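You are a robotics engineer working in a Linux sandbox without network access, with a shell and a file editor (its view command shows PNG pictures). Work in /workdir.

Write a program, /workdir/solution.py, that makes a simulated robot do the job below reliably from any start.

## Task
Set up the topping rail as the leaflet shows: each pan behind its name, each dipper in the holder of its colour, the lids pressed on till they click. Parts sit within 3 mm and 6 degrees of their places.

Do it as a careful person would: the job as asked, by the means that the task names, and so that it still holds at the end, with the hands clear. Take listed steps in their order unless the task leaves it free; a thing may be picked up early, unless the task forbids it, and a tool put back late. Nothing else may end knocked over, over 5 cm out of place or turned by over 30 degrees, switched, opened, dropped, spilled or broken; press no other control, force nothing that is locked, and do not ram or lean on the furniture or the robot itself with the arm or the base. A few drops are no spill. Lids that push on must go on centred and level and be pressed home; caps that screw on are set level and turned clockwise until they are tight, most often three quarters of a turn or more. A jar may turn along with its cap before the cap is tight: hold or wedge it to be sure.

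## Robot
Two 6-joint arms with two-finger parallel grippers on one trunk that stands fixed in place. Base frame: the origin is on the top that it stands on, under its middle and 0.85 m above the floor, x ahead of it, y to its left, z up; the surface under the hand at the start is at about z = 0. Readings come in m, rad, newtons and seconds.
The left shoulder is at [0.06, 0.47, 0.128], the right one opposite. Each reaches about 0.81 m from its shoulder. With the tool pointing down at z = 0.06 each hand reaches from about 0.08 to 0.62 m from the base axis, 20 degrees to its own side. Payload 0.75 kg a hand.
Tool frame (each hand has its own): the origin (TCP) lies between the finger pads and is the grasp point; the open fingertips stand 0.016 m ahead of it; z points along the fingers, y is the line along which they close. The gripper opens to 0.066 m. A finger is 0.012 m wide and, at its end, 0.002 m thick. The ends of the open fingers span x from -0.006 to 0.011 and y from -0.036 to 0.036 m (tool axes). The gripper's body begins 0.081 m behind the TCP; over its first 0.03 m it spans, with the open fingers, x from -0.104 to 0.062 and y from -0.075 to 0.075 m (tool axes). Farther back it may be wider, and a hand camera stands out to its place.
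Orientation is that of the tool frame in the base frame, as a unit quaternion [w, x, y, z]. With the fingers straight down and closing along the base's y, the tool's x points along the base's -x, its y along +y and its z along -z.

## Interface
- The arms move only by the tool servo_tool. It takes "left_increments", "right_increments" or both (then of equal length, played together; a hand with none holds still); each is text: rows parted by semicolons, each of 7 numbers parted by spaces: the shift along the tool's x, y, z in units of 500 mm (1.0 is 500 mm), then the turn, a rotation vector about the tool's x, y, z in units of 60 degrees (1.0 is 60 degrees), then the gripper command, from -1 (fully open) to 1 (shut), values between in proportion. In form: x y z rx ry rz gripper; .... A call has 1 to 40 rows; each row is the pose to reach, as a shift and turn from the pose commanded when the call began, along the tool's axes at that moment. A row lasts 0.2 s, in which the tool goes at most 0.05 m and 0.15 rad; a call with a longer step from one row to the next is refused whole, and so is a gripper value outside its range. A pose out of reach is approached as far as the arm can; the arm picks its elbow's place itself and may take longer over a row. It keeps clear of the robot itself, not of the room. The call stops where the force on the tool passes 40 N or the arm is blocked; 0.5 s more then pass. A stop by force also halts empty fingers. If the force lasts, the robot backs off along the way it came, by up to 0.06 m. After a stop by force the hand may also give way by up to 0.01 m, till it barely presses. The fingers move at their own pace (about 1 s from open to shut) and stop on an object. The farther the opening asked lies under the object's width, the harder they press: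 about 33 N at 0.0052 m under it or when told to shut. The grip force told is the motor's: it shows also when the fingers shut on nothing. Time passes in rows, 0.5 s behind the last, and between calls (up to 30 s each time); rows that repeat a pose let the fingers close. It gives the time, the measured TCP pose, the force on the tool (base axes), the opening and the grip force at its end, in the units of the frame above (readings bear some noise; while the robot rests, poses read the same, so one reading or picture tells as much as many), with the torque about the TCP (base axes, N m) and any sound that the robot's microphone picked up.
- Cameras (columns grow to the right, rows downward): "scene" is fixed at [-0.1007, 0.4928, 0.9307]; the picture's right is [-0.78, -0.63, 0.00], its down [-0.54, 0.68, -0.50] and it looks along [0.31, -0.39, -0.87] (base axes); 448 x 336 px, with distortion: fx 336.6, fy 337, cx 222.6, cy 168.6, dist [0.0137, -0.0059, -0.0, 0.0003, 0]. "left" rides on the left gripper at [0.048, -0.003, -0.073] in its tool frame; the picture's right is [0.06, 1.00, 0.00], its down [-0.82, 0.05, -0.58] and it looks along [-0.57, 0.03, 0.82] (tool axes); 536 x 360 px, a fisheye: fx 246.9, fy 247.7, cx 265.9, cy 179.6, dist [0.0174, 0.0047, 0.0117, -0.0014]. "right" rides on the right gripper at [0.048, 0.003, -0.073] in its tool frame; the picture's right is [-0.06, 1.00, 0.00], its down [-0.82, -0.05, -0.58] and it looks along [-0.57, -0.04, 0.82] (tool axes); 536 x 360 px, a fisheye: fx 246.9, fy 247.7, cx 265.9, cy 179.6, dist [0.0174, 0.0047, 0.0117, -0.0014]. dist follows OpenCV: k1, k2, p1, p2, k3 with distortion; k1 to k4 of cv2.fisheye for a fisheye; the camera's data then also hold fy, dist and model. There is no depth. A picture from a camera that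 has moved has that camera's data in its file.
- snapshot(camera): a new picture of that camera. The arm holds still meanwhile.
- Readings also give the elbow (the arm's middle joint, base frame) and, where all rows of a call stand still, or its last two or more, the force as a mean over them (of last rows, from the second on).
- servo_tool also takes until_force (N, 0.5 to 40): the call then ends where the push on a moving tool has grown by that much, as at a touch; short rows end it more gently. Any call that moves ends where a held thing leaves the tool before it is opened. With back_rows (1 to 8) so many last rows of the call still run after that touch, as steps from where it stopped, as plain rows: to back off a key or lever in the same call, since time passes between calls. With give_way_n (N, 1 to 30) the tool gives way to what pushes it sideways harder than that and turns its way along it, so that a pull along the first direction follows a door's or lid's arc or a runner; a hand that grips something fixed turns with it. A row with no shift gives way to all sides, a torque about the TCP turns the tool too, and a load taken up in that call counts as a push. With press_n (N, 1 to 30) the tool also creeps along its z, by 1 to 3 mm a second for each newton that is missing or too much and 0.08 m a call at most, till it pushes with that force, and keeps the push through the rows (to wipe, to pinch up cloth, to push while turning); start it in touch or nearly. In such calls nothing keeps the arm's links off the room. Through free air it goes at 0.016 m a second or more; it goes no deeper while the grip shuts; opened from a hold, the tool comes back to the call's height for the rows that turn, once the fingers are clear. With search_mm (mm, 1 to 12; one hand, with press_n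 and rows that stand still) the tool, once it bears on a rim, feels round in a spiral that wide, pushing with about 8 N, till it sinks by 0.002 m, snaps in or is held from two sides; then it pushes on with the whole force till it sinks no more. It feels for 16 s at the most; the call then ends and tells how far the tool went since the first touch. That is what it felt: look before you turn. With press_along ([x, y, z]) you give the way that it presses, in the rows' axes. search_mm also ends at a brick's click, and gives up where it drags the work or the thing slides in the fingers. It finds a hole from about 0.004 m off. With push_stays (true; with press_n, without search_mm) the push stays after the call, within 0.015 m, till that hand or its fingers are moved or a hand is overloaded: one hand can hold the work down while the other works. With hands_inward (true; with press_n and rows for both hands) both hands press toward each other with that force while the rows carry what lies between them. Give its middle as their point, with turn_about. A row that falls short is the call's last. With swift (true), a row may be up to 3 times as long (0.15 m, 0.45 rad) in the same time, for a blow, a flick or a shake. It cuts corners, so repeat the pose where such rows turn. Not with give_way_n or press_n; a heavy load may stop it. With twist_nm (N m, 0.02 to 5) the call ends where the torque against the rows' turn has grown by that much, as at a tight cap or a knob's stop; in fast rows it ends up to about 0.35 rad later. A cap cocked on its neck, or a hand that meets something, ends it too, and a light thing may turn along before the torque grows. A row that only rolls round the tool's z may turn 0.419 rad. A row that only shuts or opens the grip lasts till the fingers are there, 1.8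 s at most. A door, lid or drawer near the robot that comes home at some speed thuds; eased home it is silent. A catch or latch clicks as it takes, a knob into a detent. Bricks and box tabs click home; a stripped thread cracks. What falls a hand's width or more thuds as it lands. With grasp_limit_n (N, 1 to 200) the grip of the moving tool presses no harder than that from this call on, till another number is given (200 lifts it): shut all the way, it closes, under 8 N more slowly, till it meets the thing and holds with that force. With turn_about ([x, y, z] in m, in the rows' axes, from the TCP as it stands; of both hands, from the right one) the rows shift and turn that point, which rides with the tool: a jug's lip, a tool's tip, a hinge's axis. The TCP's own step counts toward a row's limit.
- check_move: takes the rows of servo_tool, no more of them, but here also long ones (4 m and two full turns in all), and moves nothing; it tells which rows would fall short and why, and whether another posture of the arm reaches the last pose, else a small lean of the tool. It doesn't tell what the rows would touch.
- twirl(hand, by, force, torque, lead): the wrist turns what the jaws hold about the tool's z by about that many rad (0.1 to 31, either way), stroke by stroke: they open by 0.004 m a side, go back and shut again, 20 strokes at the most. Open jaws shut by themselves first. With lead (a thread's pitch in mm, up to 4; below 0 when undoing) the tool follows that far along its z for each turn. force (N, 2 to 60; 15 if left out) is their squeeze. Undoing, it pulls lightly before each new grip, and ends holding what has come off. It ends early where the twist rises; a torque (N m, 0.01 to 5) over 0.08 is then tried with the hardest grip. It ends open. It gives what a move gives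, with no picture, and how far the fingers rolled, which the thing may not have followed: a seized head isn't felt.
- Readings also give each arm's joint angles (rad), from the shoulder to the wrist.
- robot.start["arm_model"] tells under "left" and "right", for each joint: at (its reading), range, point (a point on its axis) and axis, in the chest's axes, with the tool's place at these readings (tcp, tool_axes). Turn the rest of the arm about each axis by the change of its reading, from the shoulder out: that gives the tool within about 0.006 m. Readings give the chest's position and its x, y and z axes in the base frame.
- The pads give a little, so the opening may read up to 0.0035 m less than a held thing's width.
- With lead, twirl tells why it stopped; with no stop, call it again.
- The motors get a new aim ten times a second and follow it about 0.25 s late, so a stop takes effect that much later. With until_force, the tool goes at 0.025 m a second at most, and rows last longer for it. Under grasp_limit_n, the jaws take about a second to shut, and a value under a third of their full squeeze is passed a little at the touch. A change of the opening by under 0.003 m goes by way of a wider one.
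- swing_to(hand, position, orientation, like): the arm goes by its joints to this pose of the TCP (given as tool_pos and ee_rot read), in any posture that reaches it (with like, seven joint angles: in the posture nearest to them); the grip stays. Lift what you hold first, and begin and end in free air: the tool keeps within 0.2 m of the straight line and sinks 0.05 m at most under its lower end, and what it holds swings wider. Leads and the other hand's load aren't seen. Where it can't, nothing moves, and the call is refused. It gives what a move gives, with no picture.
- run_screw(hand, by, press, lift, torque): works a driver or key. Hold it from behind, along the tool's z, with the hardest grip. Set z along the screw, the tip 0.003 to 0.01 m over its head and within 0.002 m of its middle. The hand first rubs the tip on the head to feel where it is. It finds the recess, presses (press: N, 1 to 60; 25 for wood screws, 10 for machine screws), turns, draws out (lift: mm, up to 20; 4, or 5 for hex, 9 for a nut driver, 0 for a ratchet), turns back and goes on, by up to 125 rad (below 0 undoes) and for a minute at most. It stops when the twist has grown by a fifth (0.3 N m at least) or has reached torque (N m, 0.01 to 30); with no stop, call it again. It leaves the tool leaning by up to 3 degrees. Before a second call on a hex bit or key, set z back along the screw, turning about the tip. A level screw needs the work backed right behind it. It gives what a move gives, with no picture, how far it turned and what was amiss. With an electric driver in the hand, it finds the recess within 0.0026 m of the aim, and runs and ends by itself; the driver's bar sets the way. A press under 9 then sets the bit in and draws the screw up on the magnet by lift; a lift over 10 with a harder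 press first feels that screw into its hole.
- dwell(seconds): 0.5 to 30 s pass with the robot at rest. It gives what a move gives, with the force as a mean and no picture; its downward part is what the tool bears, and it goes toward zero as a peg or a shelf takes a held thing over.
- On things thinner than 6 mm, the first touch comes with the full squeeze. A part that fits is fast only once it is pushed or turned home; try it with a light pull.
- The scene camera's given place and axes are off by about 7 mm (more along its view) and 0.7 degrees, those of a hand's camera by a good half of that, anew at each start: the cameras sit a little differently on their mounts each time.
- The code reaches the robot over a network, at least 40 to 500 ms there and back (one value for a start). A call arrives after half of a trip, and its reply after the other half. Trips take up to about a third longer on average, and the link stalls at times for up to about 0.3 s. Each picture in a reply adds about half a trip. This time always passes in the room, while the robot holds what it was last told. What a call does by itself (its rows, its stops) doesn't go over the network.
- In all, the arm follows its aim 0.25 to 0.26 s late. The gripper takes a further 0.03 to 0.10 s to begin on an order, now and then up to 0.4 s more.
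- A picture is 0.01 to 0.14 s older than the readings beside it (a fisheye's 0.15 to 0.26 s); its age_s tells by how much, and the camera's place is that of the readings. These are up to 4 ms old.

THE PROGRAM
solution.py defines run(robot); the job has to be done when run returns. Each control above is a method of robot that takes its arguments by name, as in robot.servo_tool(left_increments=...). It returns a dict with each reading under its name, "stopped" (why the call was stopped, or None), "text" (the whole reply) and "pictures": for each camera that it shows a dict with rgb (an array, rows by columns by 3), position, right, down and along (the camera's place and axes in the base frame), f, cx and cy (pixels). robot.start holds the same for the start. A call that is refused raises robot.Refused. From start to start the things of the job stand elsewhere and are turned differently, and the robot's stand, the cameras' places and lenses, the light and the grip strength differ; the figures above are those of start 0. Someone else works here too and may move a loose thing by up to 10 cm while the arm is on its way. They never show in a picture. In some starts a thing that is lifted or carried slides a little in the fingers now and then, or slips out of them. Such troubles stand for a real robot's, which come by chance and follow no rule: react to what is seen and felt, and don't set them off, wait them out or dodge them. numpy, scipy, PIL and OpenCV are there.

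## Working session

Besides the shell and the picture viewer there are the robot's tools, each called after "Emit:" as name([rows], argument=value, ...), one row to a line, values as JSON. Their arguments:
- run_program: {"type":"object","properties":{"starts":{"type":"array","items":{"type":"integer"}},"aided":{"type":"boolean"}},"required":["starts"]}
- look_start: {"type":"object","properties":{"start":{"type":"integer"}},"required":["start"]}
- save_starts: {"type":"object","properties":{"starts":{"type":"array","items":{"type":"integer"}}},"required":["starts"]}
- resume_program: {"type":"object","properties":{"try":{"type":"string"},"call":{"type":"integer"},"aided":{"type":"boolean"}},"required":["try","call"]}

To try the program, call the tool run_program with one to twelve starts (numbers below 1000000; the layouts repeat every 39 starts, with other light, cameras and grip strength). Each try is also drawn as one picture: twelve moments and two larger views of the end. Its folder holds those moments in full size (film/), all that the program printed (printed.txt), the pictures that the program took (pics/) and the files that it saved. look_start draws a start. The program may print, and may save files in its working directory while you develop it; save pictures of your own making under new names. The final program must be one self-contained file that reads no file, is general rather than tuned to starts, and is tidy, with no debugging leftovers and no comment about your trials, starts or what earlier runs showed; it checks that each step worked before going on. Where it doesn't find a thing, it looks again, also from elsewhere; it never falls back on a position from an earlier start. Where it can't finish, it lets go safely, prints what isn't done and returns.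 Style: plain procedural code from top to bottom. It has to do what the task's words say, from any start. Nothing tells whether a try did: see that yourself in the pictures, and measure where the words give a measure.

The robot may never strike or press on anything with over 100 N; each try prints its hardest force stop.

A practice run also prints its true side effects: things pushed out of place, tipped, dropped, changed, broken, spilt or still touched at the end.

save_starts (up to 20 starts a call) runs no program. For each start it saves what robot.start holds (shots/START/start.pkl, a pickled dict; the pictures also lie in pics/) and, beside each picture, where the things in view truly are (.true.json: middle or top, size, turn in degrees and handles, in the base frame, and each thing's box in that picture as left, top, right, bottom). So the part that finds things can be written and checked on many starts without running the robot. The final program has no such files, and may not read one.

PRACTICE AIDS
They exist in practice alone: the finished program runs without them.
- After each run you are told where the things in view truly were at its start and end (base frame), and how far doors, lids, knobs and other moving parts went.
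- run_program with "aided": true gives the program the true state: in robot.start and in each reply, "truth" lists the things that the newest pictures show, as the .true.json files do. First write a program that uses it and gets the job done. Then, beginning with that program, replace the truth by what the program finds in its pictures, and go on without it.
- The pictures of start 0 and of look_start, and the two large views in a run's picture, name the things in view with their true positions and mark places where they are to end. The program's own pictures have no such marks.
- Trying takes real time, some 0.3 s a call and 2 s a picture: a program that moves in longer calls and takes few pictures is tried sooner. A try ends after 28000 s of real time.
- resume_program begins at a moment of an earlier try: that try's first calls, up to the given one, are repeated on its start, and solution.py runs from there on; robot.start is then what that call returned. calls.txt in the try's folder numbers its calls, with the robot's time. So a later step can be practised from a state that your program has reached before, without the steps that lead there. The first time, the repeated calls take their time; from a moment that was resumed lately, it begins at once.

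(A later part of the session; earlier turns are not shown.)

```bash
cd /workdir && sed -n 1450,1980p solution.py
```

```text
def tool_in(job, view):
    return true_tool(view["hand"], view["joints"], job["errors"][view["hand"]])


def unplace(thing):
    if thing["place"]:
        thing["place"]["done"], thing["place"] = False, None


def forget(job, thing):
    """Notes that a thing has to be looked for."""
    job["lost"].append(thing)
    unplace(thing)
    if thing is not job["rail"]:
        job["things"] = [other for other in job["things"] if other is not thing]


def share_in_place(job, thing, views):
    """The share of a thing's edges that the views show where it is believed to be."""
    shape, T, others = thing["shape"], thing["pose"], screens(job, thing)
    views, spread = best_views(views, shape, T, others), spread_of(0.0015, 0.001, 0.5, 1)
    return snap_to_edges(views, shape, T, T, spread, others, (2.0, 1.3, 1.0))[2]


def is_loose(job, thing):
    return thing["kind"] != "leaflet" and not is_on_rail(job, thing)


def check_surroundings(job, view, target):
    """Makes sure that the rail and the loose things near the target are still where they were."""
    for thing in job["things"]:
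        if (thing is not target and (thing is job["rail"] or is_loose(job, thing))
                and np.linalg.norm((view["camera"] - thing["pose"])[:3, 3]) < 0.33
                and len(visible_edges(view, thing["shape"], thing["pose"], screens(job, thing))[0]) > 35
                and share_in_place(job, thing, [view]) < 0.42):
            forget(job, thing)
    if job["lost"]:
        raise Trouble("something was moved")


def locate(job, thing, view, guess):
    """Measures where a thing stands, near a guess."""
    spread = spread_of(0.003, 0.0006, 1 if thing["kind"] == "pack" else 0.4, 3)
    T, share = fit_lengthwise([view], thing["shape"], guess, spread, screens(job, thing))
    if share < SEEN or np.linalg.norm(gap(T, guess)[:3]) > 0.014:
        forget(job, thing)
        raise Trouble(f"the {thing['kind']} isn't where it was")
    thing["pose"] = T


def is_blocked(job, hand):
    """Whether the fingers are kept from going where they were told to."""
    return abs(read_opening(job, hand) - job["opening"][hand]) > 0.004


def is_holding(job, hand):
    return job["held"][hand] is not None and is_blocked(job, hand)


def hold_in(job, views, doubt):
    """Where the held thing is at the last view, its share of matched edges, and whether it seems to have slid.

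    doubt scales how far it may have shifted without sliding.
    """
    hand, tool = views[-1]["hand"], tool_in(job, views[-1])
    thing, views = job["held"][hand], [dict(view, camera=views[-1]["camera"]) for view in views]
    known, shape, others = tool @ thing["in_hand"], thing["shape"], screens(job, thing)
    arm = known[:3, 3] - carry(tool, [0, 0, FINGERTIP - 0.004])
    J = np.block([[tool[:3, :3], np.cross(tool[:3, :3].T, arm).T], [np.zeros((3, 3)), tool[:3, :3]]])
    usual, slid = [0.001, 0.0004, 0.0008, 0.008, 0.012, 0.008], [0.005, 0.0006, 0.005, 0.03, 0.15, 0.03]
    T, _, share = fit(views, shape, known, doubt ** 2 * J @ np.diag(usual) ** 2 @ J.T, others)
    for start in (known, tool @ inverse(thing["grip"]["tool"]))[:1 + (share < SEEN)]:
        other, _, other_share = fit(views, shape, start, J @ np.diag(slid) ** 2 @ J.T, others)
        if other_share > max(SEEN, share + 0.08 + 20 * max(0.0, (other - start)[2, 3])):
            return other, other_share, True
    return T, share, False


def measure_hold(job, views, doubt):
    """Measures how the hand holds its thing. Tells whether the views show it there."""
    hand = views[-1]["hand"]
    thing = job["held"][hand]
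    thing["pose"], share, _ = hold_in(job, views, doubt)
    if share > SEEN:
        thing["in_hand"] = inverse(tool_in(job, views[-1])) @ thing["pose"]
    return share > SEEN and is_holding(job, hand)


def check_hold(job, views, doubt):
    if not measure_hold(job, views, doubt):
        raise Trouble(f"the {job['held'][views[-1]['hand']]['kind']} isn't in the hand as it should be")


def rail_in(job, view):
    """The rail's pose as this view shows it, so that the camera's own errors drop out; None if it isn't there."""
    known = job["rail"]["pose"]
    level = flat(*known[:2, 3], 0, yaw_of(known))
    T, _, share = fit([view], RAIL, level, spread_of(0.002, 0.0007, 0.15, 0.6), screens(job, job["rail"]))
    return T if share > 0.5 else None


def find_rail_while_holding(job, hand):
    """Looks for the rail from higher up, without tipping what the hand holds."""
    rise(job, hand, 0.08)
    top, views = job["goal"][hand], []
    for x, y in ((0, 0), (0, 0.07), (0, -0.07), (-0.07, 0), (0.04, 0)):
        T = nudged(top, np.array([x, y, 0, 0, 0, 0]))
        if strain(job, hand, T, 0.05) < np.inf and arm_room(job, hand, T, obstacles(job, hand)) > 0.02:
            slide(job, hand, T)
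            views.append(look(job, hand))
            job["held"][hand]["pose"] = T @ job["held"][hand]["in_hand"]
            if search_rail(job, views):
                return
    forget(job, job["rail"])
    raise Trouble("the rail isn't where it was")


def views_of_rail(job, hand, seat):
    """Views of a seat on the rail from several sides, their cameras set right by the rail that they show."""
    views = [] if job["goal"][hand] is PARKED[hand] else [look(job, hand)]
    views += look_at(job, hand, carry(job["rail"]["pose"] @ seat, [0, 0, 0.02]), 4 - len(views), (0.17, 0.23))
    rails = [(view, T) for view in views if (T := rail_in(job, view)) is not None]
    if not rails or len(rails) < len(views) / 2:
        forget(job, job["rail"])
        raise Trouble("the rail isn't where it was")
    move_rail(job, rails[-1][1])
    return [dict(view, camera=job["rail"]["pose"] @ inverse(T) @ view["camera"]) for view, T in rails]


def inspect(job, thing, views):
    """Measures how a thing lies near its seat on the rail. Tells whether it shows there."""
    shape, seat, others = thing["shape"], job["rail"]["pose"] @ thing["seat"], screens(job, thing)
    seated, share = fit_lengthwise(views, shape, seat, spread_of(0.003, 0.0003, 0.15, 2.5), others)
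    free, _, free_share = fit(views, shape, raised(seated, 0.004), spread_of(0.003, 0.004, 4, 3), others)
    thing["pose"] = free if free_share > share + 0.05 and free[2, 3] > seated[2, 3] + 0.0015 else seated
    return max(share, free_share) > SEEN


# ---------------------------------------------------------------- taking and setting down

OVER = 0.028


def take(job, thing, grip, bank):
    hand, tool, known, kind = grip["hand"], banked(grip, bank), thing["pose"], thing["kind"]
    go(job, hand, raised(known @ tool, LOOK_HEIGHT))
    set_opening(job, hand, grip["open"])
    for _ in range(4):
        view = look(job, hand)
        locate(job, thing, view, known)
        check_surroundings(job, view, thing)
        if miss_of(tool_in(job, view), raised(thing["pose"] @ tool, OVER)) < 0.0015:
            break
        settle(job, hand, raised(thing["pose"] @ tool, OVER), 0.001)
    slide(job, hand, thing["pose"] @ tool)
    view = look(job, hand)
    locate(job, thing, view, thing["pose"])
    if np.linalg.norm(gap(tool_in(job, view), thing["pose"] @ tool)[:3]) > 0.005:
        raise Trouble(f"the fingers didn't get to the {kind}")
    set_opening(job, hand, WIDEST if kind == "pan" else 0.0)
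    if abs(read_opening(job, hand) - grip["width"] + 0.001) > (0.008 if kind == "pan" else 0.004):
        if not is_blocked(job, hand):
            job["in_vain"].append(thing)
        set_opening(job, hand, grip["open"])
        forget(job, thing)
        raise Trouble(f"the fingers missed the {kind}")
    off_centre = gap(inverse(tool_in(job, view)) @ thing["pose"], inverse(tool))
    thing.update(grip=grip, home=thing["pose"], in_hand=nudged(inverse(grip["tool"]), off_centre * [1, 0, 1, 0, 1, 0]))
    job["held"][hand] = thing
    over_rim = RIM + 0.015 - known[2, 3] if is_on_rail(job, {"pose": known}) else 0.0
    slide(job, hand, raised(job["goal"][hand], max(LOOK_HEIGHT, over_rim)))
    check_hold(job, [look(job, hand)], 1 + 8 * abs(bank))


def let_go(job, hand):
    thing = job["held"][hand]
    thing["pose"], job["held"][hand] = tool_now(job, hand) @ thing["in_hand"], None
    set_opening(job, hand, thing["grip"]["loose"])
    slide(job, hand, raised(job["goal"][hand], max(LOOK_HEIGHT, HANDLING[thing["kind"]]["wait"][2] - 0.02)))


def set_down(job, hand, spot):
    """Sets the held thing on the counter: at spot or, where the hand has no room there, at a free spot near it."""
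    thing = job["held"][hand]
    boxes = {hand: obstacles(job, hand, thing)}

    def cost(T):
        return cost_at(job, thing["grip"], T @ inverse(thing["in_hand"]), boxes)

    for _ in range(3):
        if is_on_rail(job, {"pose": spot}) or cost(spot) == np.inf:
            spots = [(cost(T) + 3 * size_of(gap(T, spot)), T) for T in free_spots(job, thing)]
            least, spot = min(spots, key=lambda entry: entry[0], default=(np.inf, None))
            if least == np.inf:
                break
        go(job, hand, raised(spot @ inverse(thing["in_hand"]), LOOK_HEIGHT))
        known = measure_hold(job, [look(job, hand)], 1.0)
        if cost(spot) < np.inf:
            settle(job, hand, raised(spot @ inverse(thing["in_hand"]), 0.012 if known else 0.03), 0.0015)
            slide(job, hand, raised(spot @ inverse(thing["in_hand"]), -0.0005))
            let_go(job, hand)
            thing["pose"] = spot
            return
    raise Trouble(f"there is no room to set the {thing['kind']} down")


def set_down_below(job, hand):
    """Lowers the held thing onto whatever is under it, and lets go."""
    thing = job["held"][hand]
    hull, boxes = carry(job["goal"][hand] @ thing["in_hand"], thing["shape"]["hull"]), obstacles(job, hand, thing)
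    depths = (depth for depth in np.arange(0, 0.4, 0.002) if distances(hull - depth * UP, boxes).min() < 0.002)
    slide(job, hand, raised(job["goal"][hand], -next(depths, 0.0)))
    let_go(job, hand)


# ---------------------------------------------------------------- setting into the rail

# Where a thing is aimed (in the rail's axes) on its first try and on the ones after it.
SHIFTS = np.array([(0, 0), (0, 0), (0.6, 0), (-0.6, 0), (0, 0.6), (0, -0.6)]) * 1e-3


def tool_for(job, hand, seat):
    """The tool's pose for letting the held thing go at a seat (given in the rail's frame)."""
    thing = job["held"][hand]
    kind, opening = thing["kind"], thing["grip"]["loose"]
    T = release_pose(kind, job["rail"]["pose"] @ seat, inverse(thing["in_hand"]), opening,
                     obstacles(dict(job, things=[job["rail"]]), hand))
    boxes = obstacles(job, hand, thing)
    if awkwardness(job, hand, T, waiting_pose(job, kind, T), opening, boxes, -0.001, 0.0) == np.inf:
        raise Trouble(f"the {kind} can't be set in with this grip")
    return T


def line_up(job, hand, seat):
    """Brings the held thing just over its seat. Tells whether the rail was still there."""
    kind = job["held"][hand]["kind"]
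    near, within = HANDLING[kind]["near"], HANDLING[kind]["within"]
    T = tool_for(job, hand, seat)
    go(job, hand, waiting_pose(job, kind, T))
    for attempt in range(6):
        views = [look(job, hand)]
        # A holder's rim can pass for the dipper's cup, so a slide has to show against another background too.
        if attempt and kind == "dipper" and hold_in(job, views, 0.35)[2]:
            slide(job, hand, waiting_pose(job, kind, T))
            views.append(look(job, hand))
        check_hold(job, views, 0.35 if attempt else 0.7)
        rail = rail_in(job, views[-1])
        if rail is None:
            slide(job, hand, waiting_pose(job, kind, T))
            find_rail_while_holding(job, hand)
            return False
        move_rail(job, rail)
        T = tool_for(job, hand, seat)
        if miss_of(tool_in(job, views[-1]), raised(T, near)) < within * (0.9 + 0.35 * attempt):
            break
        if attempt == 0:
            settle(job, hand, waiting_pose(job, kind, T), 0.002, 2)
        settle(job, hand, raised(T, near), within)
    return True


def press_lid(job, hand, T):
    """Pushes the held lid down until it clicks. Tells whether it did."""
    job["heard"] = ""
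    slide(job, hand, T)
    for _ in range(6):
        if "snap" in job["heard"] or job["reading"][hand + "_force"][2] > 28:
            break
        slide(job, hand, raised(job["goal"][hand], -0.004))
    slide(job, hand, T)
    return "snap" in job["heard"]


def lower(job, hand, T):
    """Lowers the held thing into its seat. Tells whether it got far enough to be let go."""
    thing = job["held"][hand]
    seated = T @ thing["in_hand"]
    slide(job, hand, T)
    if gap(tool_now(job, hand), T)[2] < 0.0025:
        return True
    check_hold(job, [look(job, hand)], 1.0)
    hull = thing["shape"]["hull"]
    return (carry(thing["pose"], hull) - carry(seated, hull))[:, 2].max() < HANDLING[thing["kind"]]["drop"]


def set_in(job, hand, seat):
    """Sets the held thing into a seat on the rail."""
    kind = job["held"][hand]["kind"]
    for x, y in SHIFTS:
        aim = pose((x, y, 0)) @ seat
        if line_up(job, hand, aim):
            T = tool_for(job, hand, aim)
            if (press_lid if kind == "lid" else lower)(job, hand, T):
                return
            slide(job, hand, waiting_pose(job, kind, T))
    raise Trouble(f"the {kind} doesn't go into its place")


def drag(job, pack, seat):
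    """Slides an ice pack over the well's floor toward its seat, with the fingertips pressed on the end farthest off."""
    goal = job["rail"]["pose"] @ seat
    points = np.array([[x, 0, 0.022] for x in (0, -0.03, 0.03)])
    point = points[np.argmax(np.linalg.norm(carry(goal, points) - carry(pack["pose"], points), axis=1) + [0.001, 0, 0])]
    options = []
    for hand, yaw, lean in product(HANDS, ACROSS_X + ACROSS_Y, np.radians([0, -10, -20, -30])):
        T = pose(carry(pack["pose"], point), pointing(yaw_of(goal) + yaw, lean)) @ pose((-0.0025, 0, -FINGERTIP))
        cost = awkwardness(job, hand, T, raised(T, 0.085), 0.01, obstacles(job, hand, pack), 0.003)
        options.append((cost - lean + 0.3 * (yaw in ACROSS_X), hand, T))
    cost, hand, T = min(options, key=lambda option: option[0])
    if cost == np.inf:
        raise Trouble("no hand gets at the pack")
    go(job, hand, raised(T, 0.085))
    set_opening(job, hand, 0.01)
    settle(job, hand, raised(T, 0.015), 0.0015)
    slide(job, hand, raised(T, -0.0035))
    wanted, start = (carry(goal, point) - carry(pack["pose"], point)) * [1, 1, 0], None
    for turn in range(12):
        view = look(job, hand)
        rail = rail_in(job, view)
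        if rail is None or np.linalg.norm(gap(job["goal"][hand], tool_now(job, hand))[:2]) > 0.012:
            break
        move_rail(job, rail)
        locate(job, pack, view, pack["pose"])
        start = carry(on_rail(job, pack["pose"]), point) if start is None else start
        miss = wanted - (carry(pack["pose"], point) - carry(rail, start)) * [1, 1, 0]
        if miss @ unit(wanted) < 0.0008:
            break
        stride = min(np.linalg.norm(miss), 0.006) + 0.002 * (turn == 0)
        slide(job, hand, nudged(job["goal"][hand], np.r_[stride * unit(miss), 0, 0, 0]))
    slide(job, hand, tool_now(job, hand))
    slide(job, hand, raised(job["goal"][hand], 0.085))
    return hand


# ---------------------------------------------------------------- the job

PLACES = {"pack": [(None, flat(s * PACK_X, WELL_Y, FLOOR)) for s in (-1, 1)],
          "bar": [(None, flat(s * POCKET_X, WELL_Y, POCKET_FLOOR)) for s in (-1, 1)],
          "pan": [(colour, flat(x, WELL_Y, PAN_SEAT)) for colour, x in SLOT_X.items()],
          "lid": [(None, flat(x, WELL_Y, PAN_SEAT + LID_SEAT)) for x in SLOT_X.values()],
          "dipper": [(colour, flat(x, HOLDER_Y, LEDGE)) for colour, x in SLOT_X.items()]}


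def new_job(robot):
    job = {"robot": robot, "reading": dict(robot.start), "heard": "", "random": np.random.default_rng(0),
           "things": [], "lost": [], "in_vain": [], "rail": None, "failures": {}, "unchecked": None, "disturbed": False,
           "held": dict.fromkeys(HANDS), "opening": dict.fromkeys(HANDS, WIDEST),
           "errors": dict.fromkeys(HANDS, np.zeros(17)),
           "places": [{"kind": kind, "colour": colour, "pose": T, "done": False, "tries": 0}
                      for kind in PLACES for colour, T in PLACES[kind]]}
    for name in ("offset", "trim", "side", "heading", "joints", "aim", "goal"):
        job[name] = dict.fromkeys(HANDS, np.zeros(6))
    return job


def search_everywhere(job, views):
    """Searches the counter; once something was lost, the rail too."""
    for level in (0.003, 0.022, 0.035, 0.071, 0.085) if job["disturbed"] else (0.003,):
        if missing(job):
            search_closely(job, views, level)


def take_stock(job, views):
    """Looks over the whole counter, from other places again while something is missing."""
    for shift in (0.0, 0.04, -0.03):
        for hand in HANDS[::-1]:
            views += tour(job, hand, survey_poses(hand, shift))
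        search_rail(job, views[-8:])
        job["things"] = [thing for thing in job["things"]
                         if not is_loose(job, thing) or share_in_place(job, thing, views) > SEEN]
        search_everywhere(job, views)
        if not missing(job):
            break
    job["trays"] = tray_map(job, views)
    find_caps(job, views)


def get_ready(job):
    """Calibrates the arms and finds all things; starts anew if that goes wrong. Tells whether it worked."""
    for _ in range(3):
        try:
            take_stock(job, learn_arms(job))
            return True
        except Trouble as trouble:
            print(f"Trying again, as {trouble}.")
    return False


def find_again(job):
    """Looks round the places where things were lost; if that fails, over the whole counter."""
    views, lost, job["disturbed"] = [], job["lost"], True
    for turn, thing in product((0, 1), lost):
        point = np.r_[thing["pose"][:2, 3], 0.03]
        views += look_at(job, hands_for(point)[turn], point, 4, (0.25, 0.35))
        if views and (all(other is not job["rail"] for other in lost) or search_rail(job, views)):
            search_everywhere(job, views)
            if not missing(job):
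                find_caps(job, views)
                break
    else:
        take_stock(job, views)
    job["lost"] = []


def seat_for(job, kind, T):
    """Where a part is aimed at: packs and pans a little apart from each other, a lid where its pan is."""
    if kind in ("pack", "pan"):
        return pose((0.009 * T[0, 3], 0, 0)) @ T
    if kind == "lid":
        pans = [on_rail(job, thing["pose"]) for thing in job["things"] if thing["kind"] == "pan"]
        pan = min(pans, key=lambda other: np.linalg.norm((other - T)[:3, 3]))
        return flat(*pan[:2, 3], T[2, 3], yaw_of(T) + (yaw_of(pan) - yaw_of(T) + np.pi / 2) % np.pi - np.pi / 2)
    return T


def sits_right(job, thing):
    """Whether a thing is well within the tolerance of its seat; after some tries, the tolerance itself will do."""
    step, margin = gap(on_rail(job, thing["pose"]), thing["seat"]), 0.75 if thing["place"]["tries"] < 3 else 1.0
    return np.linalg.norm(step[:3]) < 0.003 * margin and np.linalg.norm(step[3:]) < np.radians(6) * margin


def check_places(job, hand, newest):
    """Inspects the part just set in and the others of its kind, twice if in doubt. What is amiss is set in again."""
    views = views_of_rail(job, hand, newest["seat"])
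    placed = [thing for thing in job["things"] if thing["kind"] == newest["kind"] and thing["place"]]
    for thing in [thing for thing in placed if not (inspect(job, thing, views) and sits_right(job, thing))]:
        if not inspect(job, thing, views_of_rail(job, hands_for(thing["pose"][:3, 3])[0], thing["seat"])):
            forget(job, thing)
        elif not sits_right(job, thing) and thing["kind"] != "lid":
            unplace(thing)


def occupy(job, hand, place, thing, seat):
    """Notes that a thing is in its place and has yet to be inspected."""
    thing.update(place=place, seat=seat)
    place.update(done=True, tries=place["tries"] + 1)
    job["unchecked"] = (hand, thing)


def move_one(job, things, places):
    """Brings one of the things to its place, or nearer to it."""
    for thing, place in product(things, places):
        step = gap(on_rail(job, thing["pose"]), place["pose"])
        if thing["kind"] == "pack" and np.linalg.norm(step[:2]) < 0.06 and step[2] < 0.005:
            seat = place["pose"] @ flat(0, 0, 0, np.pi * (abs(step[5]) > np.pi / 2))
            return occupy(job, drag(job, thing, seat), place, thing, seat)
    thing, grip, bank, place, T = plan_move(job, things, places)
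    hand = grip["hand"]
    job["failures"][grip["name"]] = job["failures"].get(grip["name"], 0) + 0.6
    take(job, thing, grip, bank)
    if place is None:
        set_down(job, hand, T)
    else:
        set_in(job, hand, seat_for(job, thing["kind"], T))
        occupy(job, hand, place, thing, T)
        let_go(job, hand)
    job["failures"][grip["name"]] -= 0.6


def free_hands(job):
    """After a step that failed: puts back what a hand still holds, and gets the hands clear."""
    for hand in HANDS:
        thing = job["held"][hand]
        if is_holding(job, hand):
            rise(job, hand, np.clip(RIM + 0.03 - (job["goal"][hand] @ thing["in_hand"])[2, 3], 0.0, 0.1))
            home, thing["home"] = thing["home"], job["rail"]["pose"]
            set_down(job, hand, flat(*home[:3, 3], yaw_of(home)) if tilt_of(home) < 0.1 else thing["home"])
        elif thing:
            thing["pose"], job["held"][hand] = tool_now(job, hand) @ thing["in_hand"], None
            forget(job, thing)
        if job["goal"][hand][2, 3] < 0.16:
            set_opening(job, hand, job["opening"][hand])
            rise(job, hand, 0.17 - job["goal"][hand][2, 3])


def do_step(job, kind):
    """Sets in all parts of one kind. Tells whether that worked."""
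    failed, patience = False, 12
    for _ in range(50):
        places = [place for place in job["places"] if place["kind"] == kind and not place["done"]]
        things = [thing for thing in job["things"] if thing["kind"] == kind and not thing["place"]]
        try:
            if failed:
                free_hands(job)
            elif job["lost"] or len(things) < len(places):
                find_again(job)
                if any(name[0] == kind for name in missing(job)):
                    patience -= 3
                    raise Trouble(f"a {kind} isn't to be seen")
            elif job["unchecked"]:
                check_places(job, *job["unchecked"])
                job["unchecked"] = None
            elif places:
                move_one(job, things, places)
            else:
                return True
            failed = False
        except Trouble as trouble:
            failed, patience = True, patience - 1 - 2 * ("no hand can" in str(trouble))
            if patience <= 0:
                print(f"Giving up, as {trouble}.")
                break
            print(f"Trying again, as {trouble}.")
    return False


def finish(job, hand):
    """Leaves a hand empty and parked."""
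    try:
        free_hands(job)
    except Trouble:
        if is_holding(job, hand):
            set_down_below(job, hand)
    park(job, hand)


def run(robot):
    job = new_job(robot)
    if get_ready(job):
        for kind in PLACES:
            if not do_step(job, kind):
                break
    for hand in sorted(HANDS, key=lambda hand: job["goal"][hand] is PARKED[hand]):
        try:
            finish(job, hand)
        except Trouble as trouble:
            print(f"The {hand} hand isn't parked, as {trouble}.")
    undone = [" ".join(filter(None, (place["colour"], place["kind"]))) for place in job["places"] if not place["done"]]
    print("Not in place: " + ", ".join(undone) + "." if undone else "The rail is set up.")
```

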